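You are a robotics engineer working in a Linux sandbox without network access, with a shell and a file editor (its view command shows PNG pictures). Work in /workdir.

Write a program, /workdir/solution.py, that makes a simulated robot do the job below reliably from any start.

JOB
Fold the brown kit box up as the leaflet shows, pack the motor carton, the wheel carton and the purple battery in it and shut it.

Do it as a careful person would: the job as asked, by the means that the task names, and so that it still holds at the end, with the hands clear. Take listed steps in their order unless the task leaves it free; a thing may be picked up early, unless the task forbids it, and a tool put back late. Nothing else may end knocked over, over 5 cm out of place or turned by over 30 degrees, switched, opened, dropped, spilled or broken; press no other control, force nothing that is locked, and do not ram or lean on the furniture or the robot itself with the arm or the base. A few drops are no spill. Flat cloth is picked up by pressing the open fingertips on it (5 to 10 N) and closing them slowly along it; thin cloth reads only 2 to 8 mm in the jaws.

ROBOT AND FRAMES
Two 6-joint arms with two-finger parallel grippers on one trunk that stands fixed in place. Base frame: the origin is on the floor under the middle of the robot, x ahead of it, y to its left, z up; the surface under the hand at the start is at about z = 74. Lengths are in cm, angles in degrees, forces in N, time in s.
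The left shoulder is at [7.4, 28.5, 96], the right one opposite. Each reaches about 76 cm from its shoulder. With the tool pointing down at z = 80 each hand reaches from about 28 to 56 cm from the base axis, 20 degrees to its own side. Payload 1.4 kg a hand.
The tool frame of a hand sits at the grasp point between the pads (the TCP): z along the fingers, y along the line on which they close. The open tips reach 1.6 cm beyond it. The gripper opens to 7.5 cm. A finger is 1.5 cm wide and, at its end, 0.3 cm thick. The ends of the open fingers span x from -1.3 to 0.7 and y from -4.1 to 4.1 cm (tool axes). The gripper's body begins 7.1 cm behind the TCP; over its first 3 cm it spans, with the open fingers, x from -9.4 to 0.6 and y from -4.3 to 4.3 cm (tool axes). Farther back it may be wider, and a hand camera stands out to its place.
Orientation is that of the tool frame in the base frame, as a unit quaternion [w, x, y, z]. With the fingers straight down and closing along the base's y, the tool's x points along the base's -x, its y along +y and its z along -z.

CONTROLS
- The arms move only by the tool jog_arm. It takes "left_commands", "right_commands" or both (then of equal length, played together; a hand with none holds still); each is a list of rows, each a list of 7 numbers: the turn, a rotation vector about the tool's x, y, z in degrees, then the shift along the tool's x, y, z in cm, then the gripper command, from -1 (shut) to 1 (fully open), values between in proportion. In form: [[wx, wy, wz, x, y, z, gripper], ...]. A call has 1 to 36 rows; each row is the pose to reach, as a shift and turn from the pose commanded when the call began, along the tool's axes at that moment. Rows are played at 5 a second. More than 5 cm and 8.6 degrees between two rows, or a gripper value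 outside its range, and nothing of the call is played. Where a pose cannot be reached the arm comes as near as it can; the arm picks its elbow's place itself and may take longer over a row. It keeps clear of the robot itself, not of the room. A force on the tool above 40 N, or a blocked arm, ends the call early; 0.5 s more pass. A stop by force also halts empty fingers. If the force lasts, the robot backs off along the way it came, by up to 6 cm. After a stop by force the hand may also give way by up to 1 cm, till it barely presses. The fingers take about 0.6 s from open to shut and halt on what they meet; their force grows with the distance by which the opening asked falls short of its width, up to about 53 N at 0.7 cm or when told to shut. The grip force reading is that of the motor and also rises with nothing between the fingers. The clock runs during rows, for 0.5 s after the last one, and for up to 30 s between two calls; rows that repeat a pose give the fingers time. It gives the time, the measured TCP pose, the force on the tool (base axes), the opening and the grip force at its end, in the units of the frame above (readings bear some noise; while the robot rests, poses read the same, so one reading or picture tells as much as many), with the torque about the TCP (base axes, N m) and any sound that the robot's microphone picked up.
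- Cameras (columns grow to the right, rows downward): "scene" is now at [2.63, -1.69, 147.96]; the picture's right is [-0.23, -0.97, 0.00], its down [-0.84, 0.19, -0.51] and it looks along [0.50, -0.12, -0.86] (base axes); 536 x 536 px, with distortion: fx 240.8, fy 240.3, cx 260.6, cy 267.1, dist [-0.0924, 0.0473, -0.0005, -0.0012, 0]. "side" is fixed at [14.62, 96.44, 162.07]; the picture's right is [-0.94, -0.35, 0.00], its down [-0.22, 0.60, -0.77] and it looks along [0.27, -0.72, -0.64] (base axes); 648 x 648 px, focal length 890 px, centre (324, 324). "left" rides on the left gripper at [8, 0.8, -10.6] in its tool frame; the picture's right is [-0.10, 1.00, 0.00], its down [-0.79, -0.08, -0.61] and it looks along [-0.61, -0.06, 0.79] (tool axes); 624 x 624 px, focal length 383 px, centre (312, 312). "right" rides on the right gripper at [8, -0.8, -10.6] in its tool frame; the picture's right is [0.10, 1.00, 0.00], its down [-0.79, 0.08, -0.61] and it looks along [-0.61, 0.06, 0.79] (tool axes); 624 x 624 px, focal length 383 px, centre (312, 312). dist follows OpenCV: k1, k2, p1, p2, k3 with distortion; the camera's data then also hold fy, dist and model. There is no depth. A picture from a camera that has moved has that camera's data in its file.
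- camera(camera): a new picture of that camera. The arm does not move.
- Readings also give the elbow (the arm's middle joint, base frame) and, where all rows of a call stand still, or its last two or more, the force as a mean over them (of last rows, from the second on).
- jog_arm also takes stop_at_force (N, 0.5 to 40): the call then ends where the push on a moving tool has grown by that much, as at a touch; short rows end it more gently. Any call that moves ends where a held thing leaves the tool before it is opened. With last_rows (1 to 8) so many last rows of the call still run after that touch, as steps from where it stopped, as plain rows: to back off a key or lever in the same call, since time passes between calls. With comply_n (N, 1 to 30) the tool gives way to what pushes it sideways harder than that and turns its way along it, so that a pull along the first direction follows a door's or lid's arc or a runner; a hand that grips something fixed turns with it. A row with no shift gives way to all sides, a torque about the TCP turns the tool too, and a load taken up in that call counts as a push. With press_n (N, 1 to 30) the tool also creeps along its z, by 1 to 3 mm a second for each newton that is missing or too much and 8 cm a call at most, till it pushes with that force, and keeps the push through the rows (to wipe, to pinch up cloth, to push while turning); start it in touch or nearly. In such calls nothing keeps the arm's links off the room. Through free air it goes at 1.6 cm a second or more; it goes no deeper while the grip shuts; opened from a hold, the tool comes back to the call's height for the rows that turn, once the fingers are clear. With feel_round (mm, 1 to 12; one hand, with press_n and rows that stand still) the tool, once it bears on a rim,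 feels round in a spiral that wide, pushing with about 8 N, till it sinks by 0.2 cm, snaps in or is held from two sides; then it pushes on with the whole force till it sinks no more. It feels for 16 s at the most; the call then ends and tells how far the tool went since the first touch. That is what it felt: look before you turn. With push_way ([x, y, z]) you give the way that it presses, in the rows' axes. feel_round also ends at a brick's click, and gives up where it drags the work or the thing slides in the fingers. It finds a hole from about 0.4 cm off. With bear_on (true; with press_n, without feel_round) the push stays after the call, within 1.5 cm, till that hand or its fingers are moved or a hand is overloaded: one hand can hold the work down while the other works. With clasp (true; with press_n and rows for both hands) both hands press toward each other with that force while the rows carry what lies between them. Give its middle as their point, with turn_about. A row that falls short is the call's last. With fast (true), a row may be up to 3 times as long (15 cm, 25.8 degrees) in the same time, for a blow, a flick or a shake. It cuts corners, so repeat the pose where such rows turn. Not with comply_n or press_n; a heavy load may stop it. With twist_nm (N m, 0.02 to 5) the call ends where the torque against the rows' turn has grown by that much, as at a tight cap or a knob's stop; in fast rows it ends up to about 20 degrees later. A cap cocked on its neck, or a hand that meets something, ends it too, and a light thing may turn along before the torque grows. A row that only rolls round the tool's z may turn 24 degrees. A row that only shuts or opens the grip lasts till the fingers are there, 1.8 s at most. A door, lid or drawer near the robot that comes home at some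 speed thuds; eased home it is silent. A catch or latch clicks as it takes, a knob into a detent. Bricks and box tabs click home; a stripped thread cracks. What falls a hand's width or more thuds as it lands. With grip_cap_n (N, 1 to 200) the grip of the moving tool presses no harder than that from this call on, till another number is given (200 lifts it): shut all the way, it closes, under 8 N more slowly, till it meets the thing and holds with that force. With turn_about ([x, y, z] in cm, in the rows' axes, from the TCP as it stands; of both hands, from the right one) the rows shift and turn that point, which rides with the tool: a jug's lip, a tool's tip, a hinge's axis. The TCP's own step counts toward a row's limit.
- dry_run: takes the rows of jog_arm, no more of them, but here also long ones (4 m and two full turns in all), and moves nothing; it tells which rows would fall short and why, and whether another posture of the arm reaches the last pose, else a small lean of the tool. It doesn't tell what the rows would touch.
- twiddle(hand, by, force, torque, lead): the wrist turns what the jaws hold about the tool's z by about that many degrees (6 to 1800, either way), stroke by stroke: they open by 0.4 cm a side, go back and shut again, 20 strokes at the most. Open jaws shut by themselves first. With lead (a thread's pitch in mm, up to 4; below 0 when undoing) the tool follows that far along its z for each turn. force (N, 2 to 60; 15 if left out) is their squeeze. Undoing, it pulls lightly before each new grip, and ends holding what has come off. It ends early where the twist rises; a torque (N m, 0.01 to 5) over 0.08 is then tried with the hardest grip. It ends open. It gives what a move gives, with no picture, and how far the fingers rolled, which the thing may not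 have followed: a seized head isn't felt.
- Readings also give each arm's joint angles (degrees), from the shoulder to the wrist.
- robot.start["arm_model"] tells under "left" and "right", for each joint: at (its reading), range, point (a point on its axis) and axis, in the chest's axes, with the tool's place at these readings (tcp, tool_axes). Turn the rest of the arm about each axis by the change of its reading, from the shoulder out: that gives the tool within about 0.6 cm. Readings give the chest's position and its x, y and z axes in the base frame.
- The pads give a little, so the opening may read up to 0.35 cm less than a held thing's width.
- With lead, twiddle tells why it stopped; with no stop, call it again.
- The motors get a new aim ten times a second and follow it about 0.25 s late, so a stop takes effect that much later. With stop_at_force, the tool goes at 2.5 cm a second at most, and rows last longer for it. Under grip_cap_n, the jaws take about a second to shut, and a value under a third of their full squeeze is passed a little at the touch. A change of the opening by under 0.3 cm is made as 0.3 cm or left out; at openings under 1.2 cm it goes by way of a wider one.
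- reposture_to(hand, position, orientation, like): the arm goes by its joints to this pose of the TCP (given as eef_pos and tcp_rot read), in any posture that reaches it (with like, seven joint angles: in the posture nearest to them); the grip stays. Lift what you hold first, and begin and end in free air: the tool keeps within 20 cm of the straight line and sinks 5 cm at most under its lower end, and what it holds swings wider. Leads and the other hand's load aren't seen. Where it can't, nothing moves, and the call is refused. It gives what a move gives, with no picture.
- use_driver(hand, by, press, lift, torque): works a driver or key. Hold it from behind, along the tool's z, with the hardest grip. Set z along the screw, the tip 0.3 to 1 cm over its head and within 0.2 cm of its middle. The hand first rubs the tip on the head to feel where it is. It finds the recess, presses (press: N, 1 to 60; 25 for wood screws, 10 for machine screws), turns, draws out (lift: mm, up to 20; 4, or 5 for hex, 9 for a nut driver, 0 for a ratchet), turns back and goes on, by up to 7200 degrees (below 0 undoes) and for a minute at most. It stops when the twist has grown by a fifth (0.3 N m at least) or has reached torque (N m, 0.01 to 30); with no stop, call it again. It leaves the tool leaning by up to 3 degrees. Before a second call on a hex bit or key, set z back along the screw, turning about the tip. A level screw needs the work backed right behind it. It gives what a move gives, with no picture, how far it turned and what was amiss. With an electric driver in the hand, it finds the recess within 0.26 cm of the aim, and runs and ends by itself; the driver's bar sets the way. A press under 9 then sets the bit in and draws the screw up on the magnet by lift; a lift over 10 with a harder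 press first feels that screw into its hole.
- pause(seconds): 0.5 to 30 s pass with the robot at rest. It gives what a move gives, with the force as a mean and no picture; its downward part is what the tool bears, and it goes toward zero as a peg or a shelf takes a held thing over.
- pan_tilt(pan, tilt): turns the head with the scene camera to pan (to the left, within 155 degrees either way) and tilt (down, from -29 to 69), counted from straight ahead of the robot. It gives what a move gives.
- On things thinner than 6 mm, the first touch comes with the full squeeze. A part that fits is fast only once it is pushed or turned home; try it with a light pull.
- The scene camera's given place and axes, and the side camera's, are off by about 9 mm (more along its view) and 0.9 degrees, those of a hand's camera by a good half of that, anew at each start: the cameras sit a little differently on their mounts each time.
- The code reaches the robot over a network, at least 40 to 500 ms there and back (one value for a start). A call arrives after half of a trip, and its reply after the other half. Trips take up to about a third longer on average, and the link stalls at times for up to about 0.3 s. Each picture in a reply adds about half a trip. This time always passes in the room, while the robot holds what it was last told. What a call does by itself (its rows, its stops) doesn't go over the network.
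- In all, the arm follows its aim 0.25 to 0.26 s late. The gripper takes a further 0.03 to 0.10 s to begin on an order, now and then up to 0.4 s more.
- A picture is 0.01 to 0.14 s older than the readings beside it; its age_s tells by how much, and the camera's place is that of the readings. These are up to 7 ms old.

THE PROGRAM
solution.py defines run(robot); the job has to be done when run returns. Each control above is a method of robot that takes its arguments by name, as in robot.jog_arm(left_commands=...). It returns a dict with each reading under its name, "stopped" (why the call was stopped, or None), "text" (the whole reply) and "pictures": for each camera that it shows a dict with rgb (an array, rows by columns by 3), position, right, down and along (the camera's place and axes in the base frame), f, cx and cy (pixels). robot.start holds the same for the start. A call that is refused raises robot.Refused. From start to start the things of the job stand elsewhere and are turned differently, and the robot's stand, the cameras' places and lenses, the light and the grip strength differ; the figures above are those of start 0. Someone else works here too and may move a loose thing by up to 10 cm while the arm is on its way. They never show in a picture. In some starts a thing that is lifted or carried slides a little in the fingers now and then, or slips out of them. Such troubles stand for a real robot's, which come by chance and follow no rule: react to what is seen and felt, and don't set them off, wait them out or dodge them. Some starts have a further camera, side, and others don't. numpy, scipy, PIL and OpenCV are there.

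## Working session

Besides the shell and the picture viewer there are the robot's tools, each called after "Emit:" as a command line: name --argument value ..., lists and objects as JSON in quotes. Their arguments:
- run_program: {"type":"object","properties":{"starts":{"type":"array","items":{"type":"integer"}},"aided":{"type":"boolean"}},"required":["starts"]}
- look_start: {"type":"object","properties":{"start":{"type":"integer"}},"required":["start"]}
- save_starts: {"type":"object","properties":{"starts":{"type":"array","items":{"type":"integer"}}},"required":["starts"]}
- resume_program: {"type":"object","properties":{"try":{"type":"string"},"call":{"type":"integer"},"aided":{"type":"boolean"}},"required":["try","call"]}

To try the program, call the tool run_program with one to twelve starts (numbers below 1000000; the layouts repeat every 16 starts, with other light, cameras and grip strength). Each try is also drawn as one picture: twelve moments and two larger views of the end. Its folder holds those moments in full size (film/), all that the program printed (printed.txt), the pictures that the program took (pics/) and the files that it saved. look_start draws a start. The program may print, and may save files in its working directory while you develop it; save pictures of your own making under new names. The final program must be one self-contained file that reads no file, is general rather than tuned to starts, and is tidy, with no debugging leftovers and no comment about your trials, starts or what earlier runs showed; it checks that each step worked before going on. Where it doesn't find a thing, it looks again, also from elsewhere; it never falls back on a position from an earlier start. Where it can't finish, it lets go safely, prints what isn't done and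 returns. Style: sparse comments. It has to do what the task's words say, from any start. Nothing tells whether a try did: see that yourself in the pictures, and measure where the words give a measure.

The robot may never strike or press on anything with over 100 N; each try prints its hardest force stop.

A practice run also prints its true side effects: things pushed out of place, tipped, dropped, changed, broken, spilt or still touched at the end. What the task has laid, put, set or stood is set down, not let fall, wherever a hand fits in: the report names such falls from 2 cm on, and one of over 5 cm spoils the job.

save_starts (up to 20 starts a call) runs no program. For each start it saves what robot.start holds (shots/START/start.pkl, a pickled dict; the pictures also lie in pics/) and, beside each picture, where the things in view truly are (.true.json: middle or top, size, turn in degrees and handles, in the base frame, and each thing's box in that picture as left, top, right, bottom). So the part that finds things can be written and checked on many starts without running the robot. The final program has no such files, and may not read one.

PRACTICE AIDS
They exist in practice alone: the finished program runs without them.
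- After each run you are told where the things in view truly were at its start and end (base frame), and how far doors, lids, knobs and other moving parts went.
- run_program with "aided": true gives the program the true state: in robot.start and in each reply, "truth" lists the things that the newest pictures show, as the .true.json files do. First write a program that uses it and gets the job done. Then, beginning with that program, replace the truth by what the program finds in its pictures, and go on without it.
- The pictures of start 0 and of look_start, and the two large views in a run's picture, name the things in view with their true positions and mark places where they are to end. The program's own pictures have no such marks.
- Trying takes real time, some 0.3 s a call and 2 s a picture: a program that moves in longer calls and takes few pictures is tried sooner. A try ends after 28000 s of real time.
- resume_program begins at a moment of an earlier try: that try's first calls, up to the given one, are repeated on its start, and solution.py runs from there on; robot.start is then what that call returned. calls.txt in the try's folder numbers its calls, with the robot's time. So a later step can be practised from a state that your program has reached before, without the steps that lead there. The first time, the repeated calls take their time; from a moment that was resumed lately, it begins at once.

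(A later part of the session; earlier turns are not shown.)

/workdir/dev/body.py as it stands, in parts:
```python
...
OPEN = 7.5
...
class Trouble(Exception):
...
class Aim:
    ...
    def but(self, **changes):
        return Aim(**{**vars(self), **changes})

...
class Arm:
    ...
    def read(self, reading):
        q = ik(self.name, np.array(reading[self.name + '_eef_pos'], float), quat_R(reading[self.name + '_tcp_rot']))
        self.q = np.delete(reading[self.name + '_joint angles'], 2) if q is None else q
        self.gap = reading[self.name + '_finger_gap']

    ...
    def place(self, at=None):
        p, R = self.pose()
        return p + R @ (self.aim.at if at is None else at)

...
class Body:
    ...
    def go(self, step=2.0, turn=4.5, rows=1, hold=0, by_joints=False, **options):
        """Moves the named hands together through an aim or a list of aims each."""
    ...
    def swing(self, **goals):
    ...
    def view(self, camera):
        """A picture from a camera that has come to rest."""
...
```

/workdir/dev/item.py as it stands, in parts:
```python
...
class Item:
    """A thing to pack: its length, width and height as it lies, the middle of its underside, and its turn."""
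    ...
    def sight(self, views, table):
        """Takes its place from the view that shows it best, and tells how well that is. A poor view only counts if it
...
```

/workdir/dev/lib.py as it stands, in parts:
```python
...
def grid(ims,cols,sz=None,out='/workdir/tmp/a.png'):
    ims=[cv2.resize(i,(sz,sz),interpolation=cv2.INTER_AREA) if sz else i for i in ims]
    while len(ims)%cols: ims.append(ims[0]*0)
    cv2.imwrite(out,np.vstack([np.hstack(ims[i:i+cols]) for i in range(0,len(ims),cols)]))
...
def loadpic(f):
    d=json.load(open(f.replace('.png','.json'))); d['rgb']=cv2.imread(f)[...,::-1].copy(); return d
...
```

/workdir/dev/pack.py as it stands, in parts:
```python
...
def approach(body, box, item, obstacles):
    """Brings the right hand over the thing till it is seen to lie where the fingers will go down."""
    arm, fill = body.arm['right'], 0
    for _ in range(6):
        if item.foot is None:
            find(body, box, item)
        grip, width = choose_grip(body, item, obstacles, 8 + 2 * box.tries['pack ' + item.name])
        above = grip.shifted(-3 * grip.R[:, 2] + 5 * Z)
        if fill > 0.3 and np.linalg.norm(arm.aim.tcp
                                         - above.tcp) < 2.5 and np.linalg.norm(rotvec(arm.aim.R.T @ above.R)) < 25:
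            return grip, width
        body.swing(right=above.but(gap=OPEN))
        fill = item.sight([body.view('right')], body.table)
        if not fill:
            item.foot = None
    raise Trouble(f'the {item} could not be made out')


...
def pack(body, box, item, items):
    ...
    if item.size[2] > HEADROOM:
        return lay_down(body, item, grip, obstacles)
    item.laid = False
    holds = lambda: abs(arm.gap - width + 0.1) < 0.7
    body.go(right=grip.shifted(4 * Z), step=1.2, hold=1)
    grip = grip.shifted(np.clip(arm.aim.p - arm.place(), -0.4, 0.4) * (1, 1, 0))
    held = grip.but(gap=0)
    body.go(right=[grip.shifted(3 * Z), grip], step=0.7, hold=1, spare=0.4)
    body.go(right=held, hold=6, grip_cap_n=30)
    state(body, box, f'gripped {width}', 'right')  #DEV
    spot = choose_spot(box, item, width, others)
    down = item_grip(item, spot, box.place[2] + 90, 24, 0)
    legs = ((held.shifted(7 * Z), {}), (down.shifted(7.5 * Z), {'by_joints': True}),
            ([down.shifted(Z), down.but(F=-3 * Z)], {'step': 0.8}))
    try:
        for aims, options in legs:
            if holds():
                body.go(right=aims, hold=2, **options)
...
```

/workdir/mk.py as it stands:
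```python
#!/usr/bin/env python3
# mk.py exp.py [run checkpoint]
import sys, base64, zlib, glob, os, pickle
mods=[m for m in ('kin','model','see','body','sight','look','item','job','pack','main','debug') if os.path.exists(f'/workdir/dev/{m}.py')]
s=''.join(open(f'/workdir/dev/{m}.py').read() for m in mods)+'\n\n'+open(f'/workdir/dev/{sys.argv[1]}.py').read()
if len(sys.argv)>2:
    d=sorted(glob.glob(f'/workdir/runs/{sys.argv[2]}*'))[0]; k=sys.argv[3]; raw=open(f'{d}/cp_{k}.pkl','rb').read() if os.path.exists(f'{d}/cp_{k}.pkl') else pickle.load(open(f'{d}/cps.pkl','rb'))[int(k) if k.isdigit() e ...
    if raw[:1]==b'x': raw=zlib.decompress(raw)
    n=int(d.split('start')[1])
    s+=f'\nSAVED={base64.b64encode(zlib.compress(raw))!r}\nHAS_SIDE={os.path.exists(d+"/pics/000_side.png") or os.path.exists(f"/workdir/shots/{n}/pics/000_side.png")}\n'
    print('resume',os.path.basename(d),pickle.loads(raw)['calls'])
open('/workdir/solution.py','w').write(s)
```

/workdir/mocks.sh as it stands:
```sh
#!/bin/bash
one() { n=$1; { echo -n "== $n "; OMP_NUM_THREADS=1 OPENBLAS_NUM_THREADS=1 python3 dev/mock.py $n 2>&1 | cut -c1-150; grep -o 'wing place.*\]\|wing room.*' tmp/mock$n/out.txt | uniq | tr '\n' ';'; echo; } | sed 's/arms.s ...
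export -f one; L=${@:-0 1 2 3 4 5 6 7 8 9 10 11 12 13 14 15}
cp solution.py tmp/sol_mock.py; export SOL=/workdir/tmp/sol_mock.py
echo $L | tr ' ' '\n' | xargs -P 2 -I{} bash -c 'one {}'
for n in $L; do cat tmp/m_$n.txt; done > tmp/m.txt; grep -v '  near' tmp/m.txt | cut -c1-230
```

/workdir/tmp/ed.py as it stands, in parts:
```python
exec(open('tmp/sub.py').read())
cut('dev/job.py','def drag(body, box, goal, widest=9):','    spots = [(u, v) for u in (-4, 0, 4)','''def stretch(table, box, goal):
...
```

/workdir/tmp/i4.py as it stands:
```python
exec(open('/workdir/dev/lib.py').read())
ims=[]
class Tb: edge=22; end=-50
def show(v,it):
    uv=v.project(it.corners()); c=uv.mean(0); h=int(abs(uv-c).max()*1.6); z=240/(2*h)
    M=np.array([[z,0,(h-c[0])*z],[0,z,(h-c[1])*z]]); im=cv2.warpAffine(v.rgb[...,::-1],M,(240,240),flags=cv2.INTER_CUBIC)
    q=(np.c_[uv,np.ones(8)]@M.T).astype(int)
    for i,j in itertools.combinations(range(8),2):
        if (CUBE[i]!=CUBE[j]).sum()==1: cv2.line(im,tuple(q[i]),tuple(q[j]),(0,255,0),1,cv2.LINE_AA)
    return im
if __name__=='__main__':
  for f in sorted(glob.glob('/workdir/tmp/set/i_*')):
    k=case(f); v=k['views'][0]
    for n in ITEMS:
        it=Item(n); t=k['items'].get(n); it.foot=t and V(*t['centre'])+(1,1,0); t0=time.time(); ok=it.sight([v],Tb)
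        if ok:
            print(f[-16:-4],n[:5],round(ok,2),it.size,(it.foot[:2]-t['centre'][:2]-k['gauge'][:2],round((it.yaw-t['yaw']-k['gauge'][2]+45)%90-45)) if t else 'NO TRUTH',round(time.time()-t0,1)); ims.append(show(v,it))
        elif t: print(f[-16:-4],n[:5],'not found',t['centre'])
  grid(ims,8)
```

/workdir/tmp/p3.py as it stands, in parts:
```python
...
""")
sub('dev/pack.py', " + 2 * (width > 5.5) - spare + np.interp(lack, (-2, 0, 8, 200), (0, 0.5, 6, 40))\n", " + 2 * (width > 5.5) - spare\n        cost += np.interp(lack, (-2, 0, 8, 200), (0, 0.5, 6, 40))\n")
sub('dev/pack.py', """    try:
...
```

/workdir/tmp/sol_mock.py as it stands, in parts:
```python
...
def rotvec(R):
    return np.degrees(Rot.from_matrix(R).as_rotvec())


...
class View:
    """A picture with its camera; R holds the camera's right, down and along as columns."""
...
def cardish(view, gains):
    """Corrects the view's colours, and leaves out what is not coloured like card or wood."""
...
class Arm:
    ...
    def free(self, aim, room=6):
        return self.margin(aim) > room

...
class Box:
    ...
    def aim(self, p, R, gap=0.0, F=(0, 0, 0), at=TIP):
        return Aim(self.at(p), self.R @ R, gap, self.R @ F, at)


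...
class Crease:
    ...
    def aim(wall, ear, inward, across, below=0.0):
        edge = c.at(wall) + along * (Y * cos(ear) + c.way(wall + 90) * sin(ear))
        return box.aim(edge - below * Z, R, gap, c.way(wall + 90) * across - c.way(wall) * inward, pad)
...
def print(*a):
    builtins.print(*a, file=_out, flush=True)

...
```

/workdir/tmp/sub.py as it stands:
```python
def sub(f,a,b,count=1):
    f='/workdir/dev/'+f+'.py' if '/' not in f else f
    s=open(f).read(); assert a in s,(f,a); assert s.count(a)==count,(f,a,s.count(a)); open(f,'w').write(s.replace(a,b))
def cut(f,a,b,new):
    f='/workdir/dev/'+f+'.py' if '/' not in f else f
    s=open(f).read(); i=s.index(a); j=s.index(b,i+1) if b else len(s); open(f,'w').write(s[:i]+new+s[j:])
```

View /workdir/tmp/a.png

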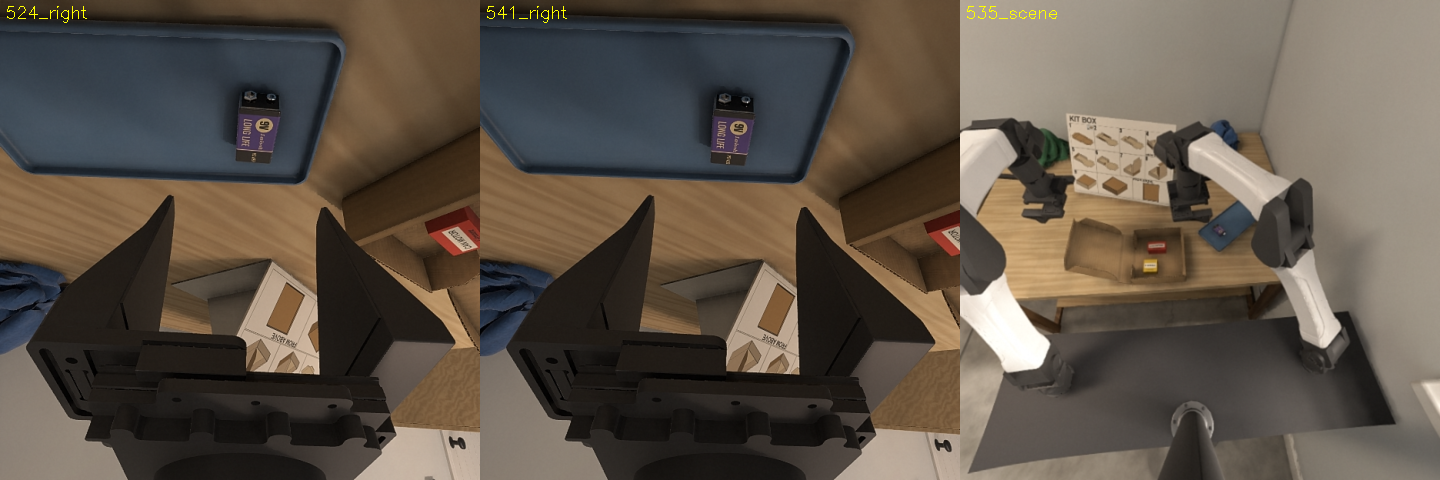

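```bash
cd /workdir && python3 - <<'E'
exec(open('tmp/sub.py').read())
sub('dev/pack.py','''    for _ in range(6):
        if item.foot is None:''','''    for looks in range(6):
        if item.foot is None:''')
s=open('dev/pack.py').read()
a=s.index("        if fill > 0.3 and np.linalg.norm(arm.aim.tcp"); b=s.index("        fill = item.sight([body.view('right')], body.table)")
s=s[:a]+'''        shift, turn = np.linalg.norm(arm.aim.tcp - above.tcp), np.linalg.norm(rotvec(arm.aim.R.T @ above.R))
        there = fill > 0.3 and shift < 2.5 and turn < 25
        if not there:
            body.swing(right=above.but(gap=OPEN))
        if there or fill > 0.3 and looks > 3:
            return grip, width
'''+s[b:]
open('dev/pack.py','w').write(s)
sub('dev/pack.py','''    body.go(right=held, hold=6, grip_cap_n=30)
''','''    if arm.place()[2] > item.foot[2] + item.size[2] + 0.4:
        raise Trouble('a finger has come down on something')
    body.go(right=held, hold=6, grip_cap_n=30)
''')
E
grep -h "gripped" runs/1{45,56,58,70}_*/out.txt | awk '{print $4, $7}' | sed 's/[-0-9.]*,[-0-9.]*,//' | sort | uniq -c | sort -k2,2 -k3,3n | awk '{printf "%s%s(%s) ",$2,$3,$1}'; echo; sed -n 1,306p dev/body.py
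```

```text
2.6:-0.2(2) 2.6:-0.1(3) 2.6:0.0(3) 2.6:-0.0(5) 2.6:0.1(7) 2.6:0.2(5) 2.6:1.1(1) 2.6:1.2(1) 2.6:1.3(2) 2.6:1.4(4) 2.6:1.5(1) 2.6:2.8(1) 3.2:-0.2(2) 3.2:-0.1(1) 3.2:-0.0(5) 3.2:0.0(9) 3.2:0.1(5) 3.2:0.2(1) 3.2:0.3(2) 3.2:1.9(5) 3.2:2.0(2) 3.2:2.1(2) 3.2:2.2(1) 4.4:-0.2(1) 4.4:-0.1(3) 4.4:0.0(6) 4.4:-0.0(8) 4.4:0.1(12) 4.4:0.2(4) 4.4:0.3(3) 4.4:1.4(2) 4.4:1.5(5) 4.4:1.6(3) 4.4:1.7(2) 4.4:1.8(1) 4.8:-0.1(2) 4.8:-0.0(2) 4.8:0.0(3) 4.8:0.1(4) 4.8:1.1(1) 4.8:1.3(2) 6.2:-0.2(1) 6.2:-0.1(1) 6.2:-0.0(2) 6.2:0.0(3) 6.2:0.1(2) 6.2:1.8(1) 6.2:1.9(1) 


TABLE = 74.0
OPEN = 7.5
TIP = V(0, 0, 1.6)
SLACK = V(0.26, 1.25, 0.76, 0.71, 0.70, 0.63)  # degrees that friction keeps each joint short of its command
STIFF = V(80, 80, 80, 10, 10, 10)  # N m per radian
BULK = V(1.8, 1.8, 1.8, 1.8, 3, 4.5, 3.5, 3.7, 4, 5, 3.5)
STAND = V(16, 89.3)  # front and top of the plate that the arms stand on
MAST = V(3, 5)  # half depth and half width of the post that bears the head
FLEX = 0.1  # share of a joint's give under load that its reading does not show


class Trouble(Exception):
    pass


class Aim:
    """A true pose of the tool, given by the place p of its point `at`, with the opening and the force to exert
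    there."""
    def __init__(self, p, R, gap=0.0, F=(0, 0, 0), at=TIP):
        self.p, self.R, self.gap, self.F, self.at = np.array(p, float), R, gap, np.array(F, float), np.array(at, float)

    @property
    def tcp(self):
        return self.p - self.R @ self.at

    def but(self, **changes):
        return Aim(**{**vars(self), **changes})

    def on(self, at):
        return self.but(p=self.tcp + self.R @ at, at=at)

    def shifted(self, *d):
        return self.but(p=self.p + np.ravel(d))

    def eased(self, shift=0.0):
        return self.but(p=self.p + shift, F=np.zeros(3))

    def about(self, point, axis, degrees):
        turn = rot(axis, degrees)
        return self.but(p=point + turn @ (self.p - point), R=turn @ self.R)

    def towards(self, other, t):
        mix = lambda a, b: a + (b - a) * t
        return Aim(mix(self.p, other.p), self.R @ turned(rotvec(self.R.T @ other.R) * t),
                   mix(self.gap, other.gap), mix(self.F, other.F), mix(self.at, other.at))


class Arm:
    """One arm, with the measured errors of its joints and of its camera's mount."""
    def __init__(self, name, reading):
        self.name = name
        self.offset, self.mount, self.blind, self.table = np.zeros(6), np.zeros(6), False, None
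        self.slack, self.sag, self.lags = SLACK.copy(), np.zeros(6), []
        self.read(reading)
        self.rest()
        self.lens = self.eye(View(reading['pictures'][name]))[0]

    def read(self, reading):
        q = ik(self.name, np.array(reading[self.name + '_eef_pos'], float), quat_R(reading[self.name + '_tcp_rot']))
        self.q = np.delete(reading[self.name + '_joint angles'], 2) if q is None else q
        self.gap = reading[self.name + '_finger_gap']

    def rest(self):
        self.sent, self.way, self.unsure = self.q, np.zeros(6), True
        self.aim = Aim(*fk(self.name, self.q + self.offset), self.gap, at=np.zeros(3)).on(TIP)

    def strain(self):
        """Degrees by which the load keeps each joint from its command."""
        return self.sent + self.sag - self.q - self.way * self.slack

    def pose(self):
        return fk(self.name, self.q + self.offset - FLEX * self.strain())

    def place(self, at=None):
        p, R = self.pose()
        return p + R @ (self.aim.at if at is None else at)

    def joints(self, aim):
        q = ik(self.name, aim.tcp, aim.R)
        return None if q is None else q - self.offset

    def room(self, aim):
        """Degrees left to the nearest joint limit."""
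        q = self.joints(aim)
        return -99.0 if q is None else min((q - LIMITS[:, 0]).min(), (LIMITS[:, 1] - q).min())

    def margin(self, aim):
        """The room in the joints, or less if camera or wrist come near the robot itself, the leaflet or the wall."""
        room = self.room(aim)
        if room < 1:
            return room - 50
        balls = self.bulk(aim)
        gaps = np.minimum(*(np.linalg.norm(np.maximum(beyond, 0), axis=1)
                            for beyond in (balls[:, ::2] - STAND, abs(balls[:, :2]) - MAST)))
        if self.table:
            gaps = np.minimum(gaps, self.table.clearance(balls))
        return min(room, 4 * (gaps - BULK).min())

    def free(self, aim, room=6):
        return self.margin(aim) > room

    def bulk(self, aim):
        """The middles of balls with the radii BULK that stand for fingers, camera, gripper, wrist and forearm."""
        p, axes, (_, elbow, bend, wrist, R) = fk(self.name, self.joints(aim), True)
        fingers = [(x, y * aim.gap, z) for x, z in ((-1.5, -3), (-6, -6)) for y in (-0.5, 0.5)]
        hand = p + np.array(fingers + [(8, 0, -11), (-4.4, 0, -9), (-4.4, 0, -13)]) @ axes.T
        return np.vstack([hand, wrist, wrist + 5.5 * R[:, 2], bend, 0.7 * bend + 0.3 * elbow])

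    def reachable(self, aim, room=4):
        """The aim, with the fingers tipped outward, upright or inward as far as the arm needs it."""
        axes = np.cross(aim.p - (6, 30 * SIDE[self.name], 0), Z), np.cross(Z, aim.R[:, 2]) + 1e-6, Y
        best = -50, aim
        for tip, axis in itertools.product(range(25), axes):
            tipped = aim.but(R=rot(axis, tip) @ aim.R)
            margin = self.margin(tipped)
            if margin > room:
                return tipped
            if margin - tip / 8 > best[0]:
                best = margin - tip / 8, tipped
        return best[1]

    def levers(self, q, at):
        J = jacobian(self.name, q + self.offset)
        return 0.573 * J[:3].T + np.cross(J[3:].T, fk(self.name, q + self.offset)[1] @ at / 100)

    def commands(self, aims):
        """Joint commands that reach the aims against friction and press with their force."""
        before, way, out = self.joints(self.aim), self.way, []
        for aim in (self.reachable(a, 1.5) for a in aims):
            if self.room(aim) < 1.0:
                raise Trouble(f'the {self.name} hand cannot reach {aim.p.round(1)}')
            q = self.joints(aim)
            way, before = np.clip(way + (q - before) / 0.15, -1, 1), q
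            push = np.degrees(self.levers(q, aim.at) @ aim.F / STIFF) * (1 + FLEX) if aim.F.any() else 0
            out.append((np.clip(q + way * self.slack - self.sag + push, LIMITS[:, 0] + 0.3, LIMITS[:, 1] - 0.3),
                        way, aim))
        return out

    def row(self, q, gap):
        """The row of a call that leads from the last command to these joint angles."""
        (p0, R0), (p, R) = fk(self.name, self.sent), fk(self.name, q)
        return [*rotvec(R0.T @ R).tolist(), *(R0.T @ (p - p0)).tolist(), float(np.clip(gap / 3.75 - 1, -1, 1))]

    def learn(self):
        """Refits friction and sag from where the arm has come to rest in free air."""
        self.lags.append((self.way, self.q - self.sent + self.way * SLACK))
        way, lag = map(np.array, zip(*self.lags[-30:]))
        for j in range(6):
            A = np.c_[-way[:, j], np.ones(len(way))] * (abs(way[:, j, None]) > 0.9)
            more, self.sag[j] = np.linalg.solve(A.T @ A + np.diag([0.7, 1.5]), A.T @ lag[:, j])
            self.slack[j] = SLACK[j] + more

    def eye(self, view):
        """The pose of the view's camera on the tool, by the last readings."""
        p, R = fk(self.name, self.q)
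        return R.T @ (view.p - p), R.T @ view.R

    def camera(self, q, eye, offset=None, mount=None):
        p, R = fk(self.name, q + (self.offset if offset is None else offset))
        mount = self.mount if mount is None else mount
        return p + R @ (eye[0] + mount[:3]), R @ turned(mount[3:]) @ eye[1]


class Body:
    def __init__(self, robot):
        self.robot, self.head, self.table, self.clicks, self.gains = robot, None, None, 0, {}
        self.arm = {h: Arm(h, robot.start) for h in HANDS}

    def use(self, table):
        self.table = table
        for arm in self.arm.values():
            arm.table = table

    def call(self, control, **arguments):
        try:
            reply = getattr(self.robot, control)(**arguments)
        except self.robot.Refused as why:
            raise Trouble(f'{control} was refused: {why}')
        self.clicks += sum(line.count('click') for line in reply['text'].splitlines() if line.startswith('heard'))
        for arm in self.arm.values():
            if arm.name + '_eef_pos' in reply:
                arm.read(reply)
        return reply

    def settle(self, hand, aim):
        """Goes to the aim through free air, and so learns the commanded pose anew."""
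        arm = self.arm[hand]
        before, goal = arm.q, arm.joints(aim)
        if goal is None:
            raise Trouble(f'the {hand} hand cannot reach {aim.p.round(1)}')
        p, R = fk(hand, goal)
        self.call('reposture_to', hand=hand, position=p.tolist(), orientation=R_quat(R))
        arm.sent, arm.way, arm.unsure = goal, np.clip((goal - before) / SLACK, -1, 1), False
        arm.aim = Aim(*arm.pose(), arm.aim.gap, at=np.zeros(3)).on(TIP)

    def allows(self, hand, aim):
        """Whether the robot's own check lets the arm come down to the aim from above."""
        arm = self.arm[hand]
        above, goal = arm.joints(aim.shifted(8 * Z)), arm.joints(aim)
        if above is None or goal is None:
            return False
        rows = [arm.row(q, aim.gap) for q in (*np.linspace(arm.sent, above, 7), goal)]
        return f'row {len(rows)}:' not in self.call('dry_run', **{hand + '_commands': rows})['text']

    def recover(self, hands=HANDS):
        """Draws the hands back from whatever they touch."""
        hands = [h for h in hands if self.arm[h].unsure or self.arm[h].aim.p[2] < TABLE + 19.5]
        rows = {h + '_commands': [[0, 0, 0, 0, 0, -back, min(self.arm[h].gap + 1.5, OPEN) / 3.75 - 1]
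                                  for back in (0, 0, 2, 4, 6)] for h in hands}
        if rows:
            self.call('jog_arm', **rows, grip_cap_n=200)
        for h in hands:
            arm = self.arm[h]
            for shift in (0, 2, 5), (4, 4, 4), (2, 9, 8):
                arm.rest()
                with contextlib.suppress(Trouble):
                    self.settle(h, arm.reachable(arm.aim.shifted(V(1, SIDE[h], 1) * shift)))
                    break

    def go(self, step=2.0, turn=4.5, rows=1, hold=0, by_joints=False, **options):
        """Moves the named hands together through an aim or a list of aims each."""
        goals = {h: options.pop(h) for h in HANDS if h in options}
        goals = {h: [self.arm[h].aim, *map(self.arm[h].reachable, g if isinstance(g, list) else [g])]
                 for h, g in goals.items()}
        paths = {h: [] for h in goals}
        for k in range(max(map(len, goals.values())) - 1):
            legs = {h: (g[min(k, len(g) - 1)], g[min(k + 1, len(g) - 1)]) for h, g in goals.items()}
            n = max(max(np.linalg.norm(b.tcp - a.tcp) / step, np.linalg.norm(rotvec(a.R.T @ b.R)) / turn,
                        np.linalg.norm(b.F - a.F) / 2.5, rows) for a, b in legs.values())
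            for h, (a, b) in legs.items():
                shares = np.linspace(0, 1, math.ceil(n) + 1)[1:]
                if by_joints:
                    q0, q1 = ik(h, a.tcp, a.R), ik(h, b.tcp, b.R)
                    if q1 is None:
                        raise Trouble(f'the {h} hand cannot reach {b.p.round(1)}')
                    paths[h] += [Aim(*fk(h, q0 + (q1 - q0) * t), b.gap, at=np.zeros(3)).on(b.at) for t in shares]
                else:
                    paths[h] += [a.towards(b, t) for t in shares]
        return self.play({h: p + p[-1:] * hold for h, p in paths.items()}, **options)

    def play(self, paths, spare=2.0, **options):
        """Plays the aims row by row. If a call ends at card sliding out of the fingers or at a row that falls a little
        short, the rest follows."""
        hands = list(paths)
        now, plan = [(self.arm[h].sent,) for h in hands], []
        for k, row in enumerate(zip(*[self.arm[h].commands(paths[h]) for h in hands])):
            poses = [(fk(h, a[0]), fk(h, b[0])) for h, a, b in zip(hands, now, row)]
            n = math.ceil(max(max(np.linalg.norm(a[0] - b[0]) / 4.6, np.linalg.norm(rotvec(a[1].T @ b[1])) / 8.0, 1)
                              for a, b in poses))
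            plan += [(k, [(a[0] + (b[0] - a[0]) * (i + 1) / n, *b[1:]) for a, b in zip(now, row)]) for i in range(n)]
            now = row
        size = math.ceil(len(plan) / math.ceil(len(plan) / 36))
        for first in range(0, len(plan), size):
            numbers, part = zip(*plan[first:first + size])
            commands = {h + '_commands': [self.arm[h].row(row[k][0], row[k][2].gap) for row in part]
                        for k, h in enumerate(hands)}
            reply = self.call('jog_arm', **commands, **options)
            slid = re.findall(r'row (\d+).*left the tool', reply['stopped'] or '')
            short = np.array(re.findall(r'row (\d+):[^)]*short by ([\d.]+) cm and ([\d.]+)', reply['text']),
                             float).reshape(-1, 3)
            last = int(min([len(part), *map(int, slid), *short[:, 0]])) - 1
            for h, row in zip(hands, part[last]):
                self.arm[h].sent, self.arm[h].way, self.arm[h].aim = row
                self.arm[h].unsure |= bool(short.size)
            spare -= np.maximum(short[:, 1],
                                0.2 + short[:, 2] / 8).sum() if short.size else 9 * ('out of reach' in reply['text'])
            if reply['stopped'] or spare < 0:
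                paths = {h: paths.get(h, [arm.aim] * len(paths[hands[0]])) for h, arm in self.arm.items()}
                for arm in self.arm.values():
                    arm.rest()
                if spare < 0 or not slid:
                    raise Trouble(reply['stopped'] or 'a move fell short')
            if slid or short.size:
                return self.play({h: p[numbers[last] + 1:] or p[-1:] for h, p in paths.items()}, spare, **options)
        return reply

    def swing(self, **goals):
        self.go(step=3.0, turn=5.5, hold=2, by_joints=True, **goals)
        for h in goals:
            arm = self.arm[h]
            if arm.unsure or abs(arm.strain()).max() > 2:
                self.settle(h, arm.aim)
            else:
                arm.learn()

    def view(self, camera):
        """A picture from a camera that has come to rest."""
        arm = self.arm.get(camera)
        for _ in range(5):
            view = View(self.call('camera', camera=camera)['pictures'][camera])
            if not arm or np.linalg.norm(arm.eye(view)[0] - arm.lens) < 0.4:
                break
            self.call('pause', seconds=3)
        if camera not in self.gains:
            self.gains[camera] = balance(view)
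        cardish(view, self.gains[camera])
        view.arm, view.blind = arm, np.array(arm.blind if arm else False)
        view.free *= ~view.blind
        if arm:
            view.q, view.eye = arm.q, arm.eye(view)
            view.p, view.R = arm.camera(view.q, view.eye)
        elif self.head:
            view.p, view.R = self.head
        return view
```

```bash
cd /workdir && cat > tmp/k6.py <<'E'
exec(open('/workdir/tmp/i4.py').read().split("if __name__")[0])
for f in sorted(glob.glob('/workdir/runs/163_start1005/pics/*_right.png'))[-26:-3]:
    v=View(loadpic(f)); cardish(v,np.ones(3)); v.arm='right'; v.blind=np.zeros(v.free.shape,bool); v.blind[330:]=True; v.free*=~v.blind
    it=Item('motor carton'); ok=it.sight([v],Tb)
    if ok: print(f[-13:-4],round(ok,2),it.size,it.foot,round(it.yaw)); ims.append(show(v,it))
grid(ims,8,170)
E
python3 tmp/k6.py
```

```text
433_right 0.99 [6.2 3.2 3. ] [ 24.31 -20.13  74.3 ] 26
446_right 0.99 [3.2 3.  6.2] [ 25.63 -19.16  74.3 ] 106
456_right 0.97 [3.2 3.  6.2] [ 24.46 -15.75  74.3 ] 115
464_right 0.78 [6.2 3.2 3. ] [ 22.61 -13.04  74.3 ] 115
466_right 0.96 [6.2 3.2 3. ] [ 22.58 -11.97  74.3 ] 116
475_right 0.73 [6.2 3.2 3. ] [42.45  6.58 74.3 ] 93
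479_right 0.81 [6.2 3.2 3. ] [42.55  8.84 74.3 ] 89
490_right 0.75 [6.2 3.2 3. ] [42.49  6.78 74.3 ] 93
494_right 0.81 [6.2 3.2 3. ] [42.54  8.85 74.3 ] 90
508_right 0.79 [6.2 3.2 3. ] [42.41  6.87 74.3 ] 92
```

View /workdir/tmp/a.png

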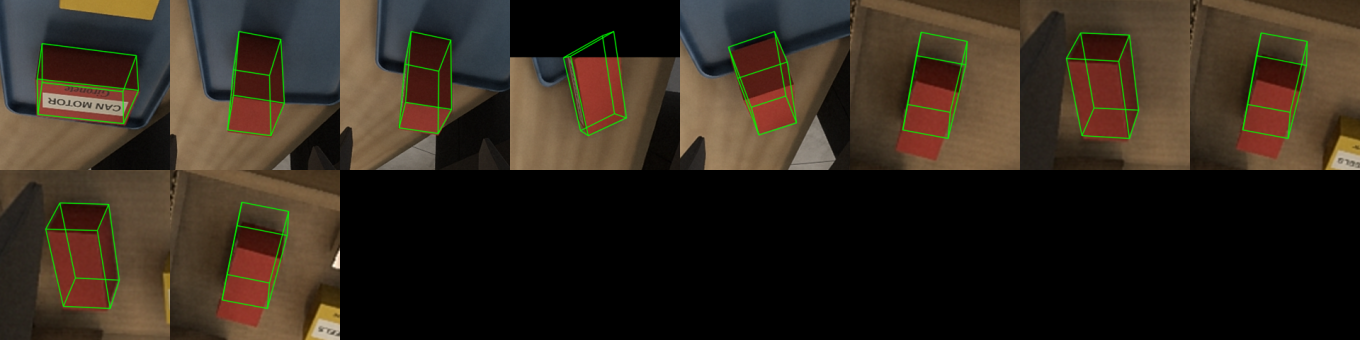

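```bash
cd /workdir && ./mk.py e54 && ./mocks.sh 13 10 | grep ==
```

```text
== 13 mock ok 878
== 10 mock ok 846
```

Emit:
run_program --starts '[1024,1025,1026,1027,1028,1029,1030,1031,1034,1037,1038,1039]'

```text
start 1024: the program ran to its end; ended at 1156 s after 465 calls; force stops 0; side effects: none; picture: runs/171_start1024/film.png
truly, at the start (base frame, cm): brown kit box middle [47.5, 4.8, 74.1], turned 3.0 degrees; motor carton middle [43.5, -32.7, 75.9], turned 139.0 degrees; brown kit box inside top [47.5, 5.0, 74.3], turned 3.0 degrees; wheel carton middle [48.7, -27.3, 75.6], turned 139.0 degrees; purple battery middle [53.9, -21.9, 75.2], turned 134.0 degrees; brown kit box left side middle [35.9, 4.3, 74.1], turned to 0.0 degrees (shut 90.0, open 0.0); brown kit box left back ear middle [35.5, 15.3, 74.1], turned to 0.0 degrees (shut 90.0, open 0.0); brown kit box left front ear middle [36.5, -6.9, 74.1], turned to -0.0 degrees (shut 90.0, open 0.0); blue parts tray middle [48.7, -27.3, 74.6], turned 137.0 degrees; brown kit box left lid wing middle [36.0, 26.3, 74.1], turned to 0.0 degrees (shut 90.0, open 0.0); brown kit box inner wall middle [48.2, -11.7, 74.1], turned to 0.0 degrees (shut 90.0, open 0.0); brown kit box back wall middle [47.0, 15.9, 74.1], turned to -0.0 degrees (shut 90.0, open 0.0); brown kit box wall top middle [48.1, -9.0, 74.1], turned to -0.0 degrees (shut 90.0, open 0.0); brown kit box front wall middle [48.0, -6.2, 74.1], turned to -0.0 degrees (shut 90.0, open 0.0); brown kit box lid middle [46.5, 26.4, 74.1], turned to 0.0 degrees (shut 90.0, open 0.0); brown kit box right side middle [59.0, 5.3, 74.1], turned to 0.0 degrees (shut 90.0, open 0.0)
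truly, at the end (base frame, cm): brown kit box middle [40.4, 8.7, 74.1], turned -3.0 degrees; brown kit box inside top [40.4, 8.9, 74.3], turned -3.0 degrees; wheel carton middle [36.1, 11.5, 75.5], turned 178.0 degrees; purple battery middle [36.3, 5.5, 75.1], turned -93.0 degrees; brown kit box wall top middle [40.0, 0.4, 79.0], turned to 81.6 degrees (shut 90.0, open 0.0); brown kit box left front ear middle [33.7, 0.7, 76.6], turned to 89.6 degrees (shut 90.0, open 0.0); brown kit box front wall middle [39.9, 0.1, 76.6], turned to 89.5 degrees (shut 90.0, open 0.0); brown kit box inner wall middle [40.0, 0.8, 76.7], turned to 97.4 degrees (shut 90.0, open 0.0); brown kit box left back ear middle [34.3, 17.4, 76.6], turned to 90.1 degrees (shut 90.0, open 0.0); brown kit box lid flap middle [40.0, 1.2, 76.5], turned to 85.6 degrees (shut 90.0, open 0.0); brown kit box back wall middle [40.8, 17.5, 76.6], turned to 87.6 degrees (shut 90.0, open 0.0); brown kit box lid middle [40.4, 9.4, 78.7], turned to 94.2 degrees (shut 90.0, open 0.0); brown kit box right front ear middle [46.2, 0.1, 76.6], turned to 89.6 degrees (shut 90.0, open 0.0); brown kit box left side middle [31.2, 9.2, 76.6], turned to 89.6 degrees (shut 90.0, open 0.0); brown kit box left lid wing middle [31.9, 9.6, 76.8], turned to 95.3 degrees (shut 90.0, open 0.0); brown kit box right back ear middle [47.3, 16.7, 76.6], turned to 90.1 degrees (shut 90.0, open 0.0)
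truly, parts that move: brown kit box left side turns from 90 (shut) to 0 (open) degrees: 0 at the start, 0 to 147 on the way, 89.6 at the end; brown kit box left back ear turns from 90 (shut) to 0 (open) degrees: 0 at the start, -29.3 to 169.9 on the way, 90.1 at the end; brown kit box left front ear turns from 90 (shut) to 0 (open) degrees: -0 at the start, -29.4 to 170.2 on the way, 89.6 at the end; brown kit box left lid wing turns from 90 (shut) to 0 (open) degrees: 0 at the start, 0 to 172 on the way, 95.3 at the end; brown kit box inner wall turns from 90 (shut) to 0 (open) degrees: 0 at the start, 0 to 108.7 on the way, 97.4 at the end; brown kit box back wall turns from 90 (shut) to 0 (open) degrees: -0 at the start, -0.6 to 90.6 on the way, 87.6 at the end; brown kit box wall top turns from 90 (shut) to 0 (open) degrees: -0 at the start, -0 to 97.7 on the way, 81.6 at the end; brown kit box front wall turns from 90 (shut) to 0 (open) degrees: -0 at the start, -0.1 to 90.6 on the way, 89.5 at the end

start 1025: the program ran to its end; ended at 1343 s after 465 calls; force stops 0; side effects: none; picture: runs/171_start1025/film.png
truly, at the start (base frame, cm): brown kit box middle [49.5, 17.7, 74.1], turned 6.0 degrees; motor carton middle [58.7, -11.8, 75.9], turned -66.0 degrees; brown kit box inside top [49.5, 17.9, 74.3], turned 6.0 degrees; wheel carton middle [51.8, -14.6, 75.6], turned -66.0 degrees; purple battery middle [44.9, -17.4, 75.2], turned -71.0 degrees; brown kit box left side middle [38.0, 16.6, 74.1], turned to 0.0 degrees (shut 90.0, open 0.0); brown kit box left front ear middle [39.1, 5.4, 74.1], turned to -0.0 degrees (shut 90.0, open 0.0); blue parts tray middle [51.8, -14.6, 74.6], turned -68.0 degrees; brown kit box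 left back ear middle [37.0, 27.5, 74.1], turned to 0.0 degrees (shut 90.0, open 0.0); brown kit box front wall middle [50.6, 6.7, 74.1], turned to -0.0 degrees (shut 90.0, open 0.0); brown kit box wall top middle [50.9, 3.9, 74.1], turned to -0.0 degrees (shut 90.0, open 0.0); brown kit box inner wall middle [51.2, 1.3, 74.1], turned to 0.0 degrees (shut 90.0, open 0.0); brown kit box back wall middle [48.5, 28.7, 74.1], turned to -0.0 degrees (shut 90.0, open 0.0); brown kit box left lid wing middle [36.9, 38.5, 74.1], turned to 0.0 degrees (shut 90.0, open 0.0); brown kit box right side middle [61.1, 18.8, 74.1], turned to 0.0 degrees (shut 90.0, open 0.0); brown kit box right front ear middle [62.1, 7.6, 74.1], turned to -0.0 degrees (shut 90.0, open 0.0)
truly, at the end (base frame, cm): brown kit box middle [40.6, 10.3, 74.1], turned 1.0 degrees; motor carton middle [43.4, 10.8, 75.8], turned -89.0 degrees; brown kit box inside top [40.6, 10.5, 74.3], turned 1.0 degrees; wheel carton middle [36.8, 12.7, 75.5], turned 2.0 degrees; purple battery middle [37.1, 6.7, 75.1], turned -89.0 degrees; brown kit box wall top middle [40.8, 2.0, 79.0], turned to 81.3 degrees (shut 90.0, open 0.0); brown kit box left front ear middle [34.5, 1.8, 76.6], turned to 89.6 degrees (shut 90.0, open 0.0); brown kit box front wall middle [40.8, 1.6, 76.6], turned to 89.5 degrees (shut 90.0, open 0.0); brown kit box lid flap middle [40.8, 2.8, 76.9], turned to 86.9 degrees (shut 90.0, open 0.0); brown kit box inner wall middle [40.8, 2.3, 76.7], turned to 97.7 degrees (shut 90.0, open 0.0); brown kit box left back ear middle [34.0, 18.5, 76.6], turned to 90.0 degrees (shut 90.0, open 0.0); brown kit box back wall middle [40.4, 19.1, 76.6], turned to 87.4 degrees (shut 90.0, open 0.0); brown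 kit box lid middle [40.6, 11.0, 78.9], turned to 92.8 degrees (shut 90.0, open 0.0); brown kit box left lid wing middle [32.1, 10.5, 77.1], turned to 95.6 degrees (shut 90.0, open 0.0); brown kit box left side middle [31.4, 10.1, 76.6], turned to 89.6 degrees (shut 90.0, open 0.0); brown kit box right front ear middle [47.0, 2.1, 76.6], turned to 89.6 degrees (shut 90.0, open 0.0)
truly, parts that move: brown kit box left side turns from 90 (shut) to 0 (open) degrees: 0 at the start, 0 to 147.4 on the way, 89.6 at the end; brown kit box left front ear turns from 90 (shut) to 0 (open) degrees: -0 at the start, -27.3 to 169.8 on the way, 89.6 at the end; brown kit box left back ear turns from 90 (shut) to 0 (open) degrees: 0 at the start, -27.7 to 172 on the way, 90 at the end; brown kit box front wall turns from 90 (shut) to 0 (open) degrees: -0 at the start, -0.1 to 90.6 on the way, 89.5 at the end; brown kit box wall top turns from 90 (shut) to 0 (open) degrees: -0 at the start, -0 to 97.8 on the way, 81.3 at the end; brown kit box inner wall turns from 90 (shut) to 0 (open) degrees: 0 at the start, 0 to 110.7 on the way, 97.7 at the end; brown kit box back wall turns from 90 (shut) to 0 (open) degrees: -0 at the start, -0.1 to 90.6 on the way, 87.4 at the end; brown kit box left lid wing turns from 90 (shut) to 0 (open) degrees: 0 at the start, 0 to 171.2 on the way, 95.6 at the end

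start 1026: the program ran to its end; ended at 1178 s after 483 calls; force stops 0; side effects: none; picture: runs/171_start1026/film.png
truly, at the start (base frame, cm): brown kit box middle [49.2, 17.0, 74.1], turned 1.0 degrees; motor carton middle [49.7, -8.0, 75.9], turned 0.0 degrees; brown kit box inside top [49.2, 17.2, 74.3], turned 1.0 degrees; wheel carton middle [49.5, -15.5, 75.6], turned 0.0 degrees; purple battery middle [49.3, -23.0, 75.2], turned -5.0 degrees; brown kit box left side middle [37.6, 16.8, 74.1], turned to 0.0 degrees (shut 90.0, open 0.0); brown kit box left front ear middle [37.9, 5.5, 74.1], turned to -0.0 degrees (shut 90.0, open 0.0); brown kit box left back ear middle [37.4, 27.8, 74.1], turned to 0.0 degrees (shut 90.0, open 0.0); blue parts tray middle [49.5, -15.5, 74.6], turned -2.0 degrees; brown kit box front wall middle [49.5, 6.0, 74.1], turned to -0.0 degrees (shut 90.0, open 0.0); brown kit box wall top middle [49.5, 3.2, 74.1], turned to -0.0 degrees (shut 90.0, open 0.0); brown kit box back wall middle [48.9, 28.1, 74.1], turned to -0.0 degrees (shut 90.0, open 0.0); brown kit box inner wall middle [49.6, 0.5, 74.1], turned to 0.0 degrees (shut 90.0, open 0.0); brown kit box left lid wing middle [38.1, 38.7, 74.1], turned to 0.0 degrees (shut 90.0, open 0.0); brown kit box right side middle [60.8, 17.3, 74.1], turned to 0.0 degrees (shut 90.0, open 0.0); brown kit box lid middle [48.7, 38.7, 74.1], turned to 0.0 degrees (shut 90.0, open 0.0)
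truly, at the end (base frame, cm): brown kit box middle [40.6, 10.2, 74.1], turned -3.0 degrees; motor carton middle [44.7, 10.3, 75.8], turned 87.0 degrees; brown kit box inside top [40.6, 10.4, 74.3], turned -3.0 degrees; wheel carton middle [37.5, 13.0, 75.5], turned -4.0 degrees; purple battery middle [37.2, 7.2, 75.1], turned -1.0 degrees; brown kit box wall top middle [40.2, 1.9, 79.0], turned to 82.4 degrees (shut 90.0, open 0.0); brown kit box left front ear middle [33.9, 2.2, 76.6], turned to 89.6 degrees (shut 90.0, open 0.0); brown kit box front wall middle [40.1, 1.5, 76.6], turned to 89.5 degrees (shut 90.0, open 0.0); brown kit box inner wall middle [40.2, 2.3, 76.7], turned to 96.7 degrees (shut 90.0, open 0.0); brown kit box lid flap middle [40.2, 2.7, 76.7], turned to 86.2 degrees (shut 90.0, open 0.0); brown kit box left back ear middle [34.6, 18.9, 76.6], turned to 89.4 degrees (shut 90.0, open 0.0); brown kit box back wall middle [41.1, 19.0, 76.6], turned to 87.4 degrees (shut 90.0, open 0.0); brown kit box lid middle [40.7, 10.9, 78.8], turned to 93.5 degrees (shut 90.0, open 0.0); brown kit box right front ear middle [46.4, 1.5, 76.6], turned to 89.6 degrees (shut 90.0, open 0.0); brown kit box left lid wing middle [32.1, 11.1, 77.0], turned to 94.9 degrees (shut 90.0, open 0.0); brown kit box left side middle [31.5, 10.7, 76.6], turned to 89.6 degrees (shut 90.0, open 0.0)
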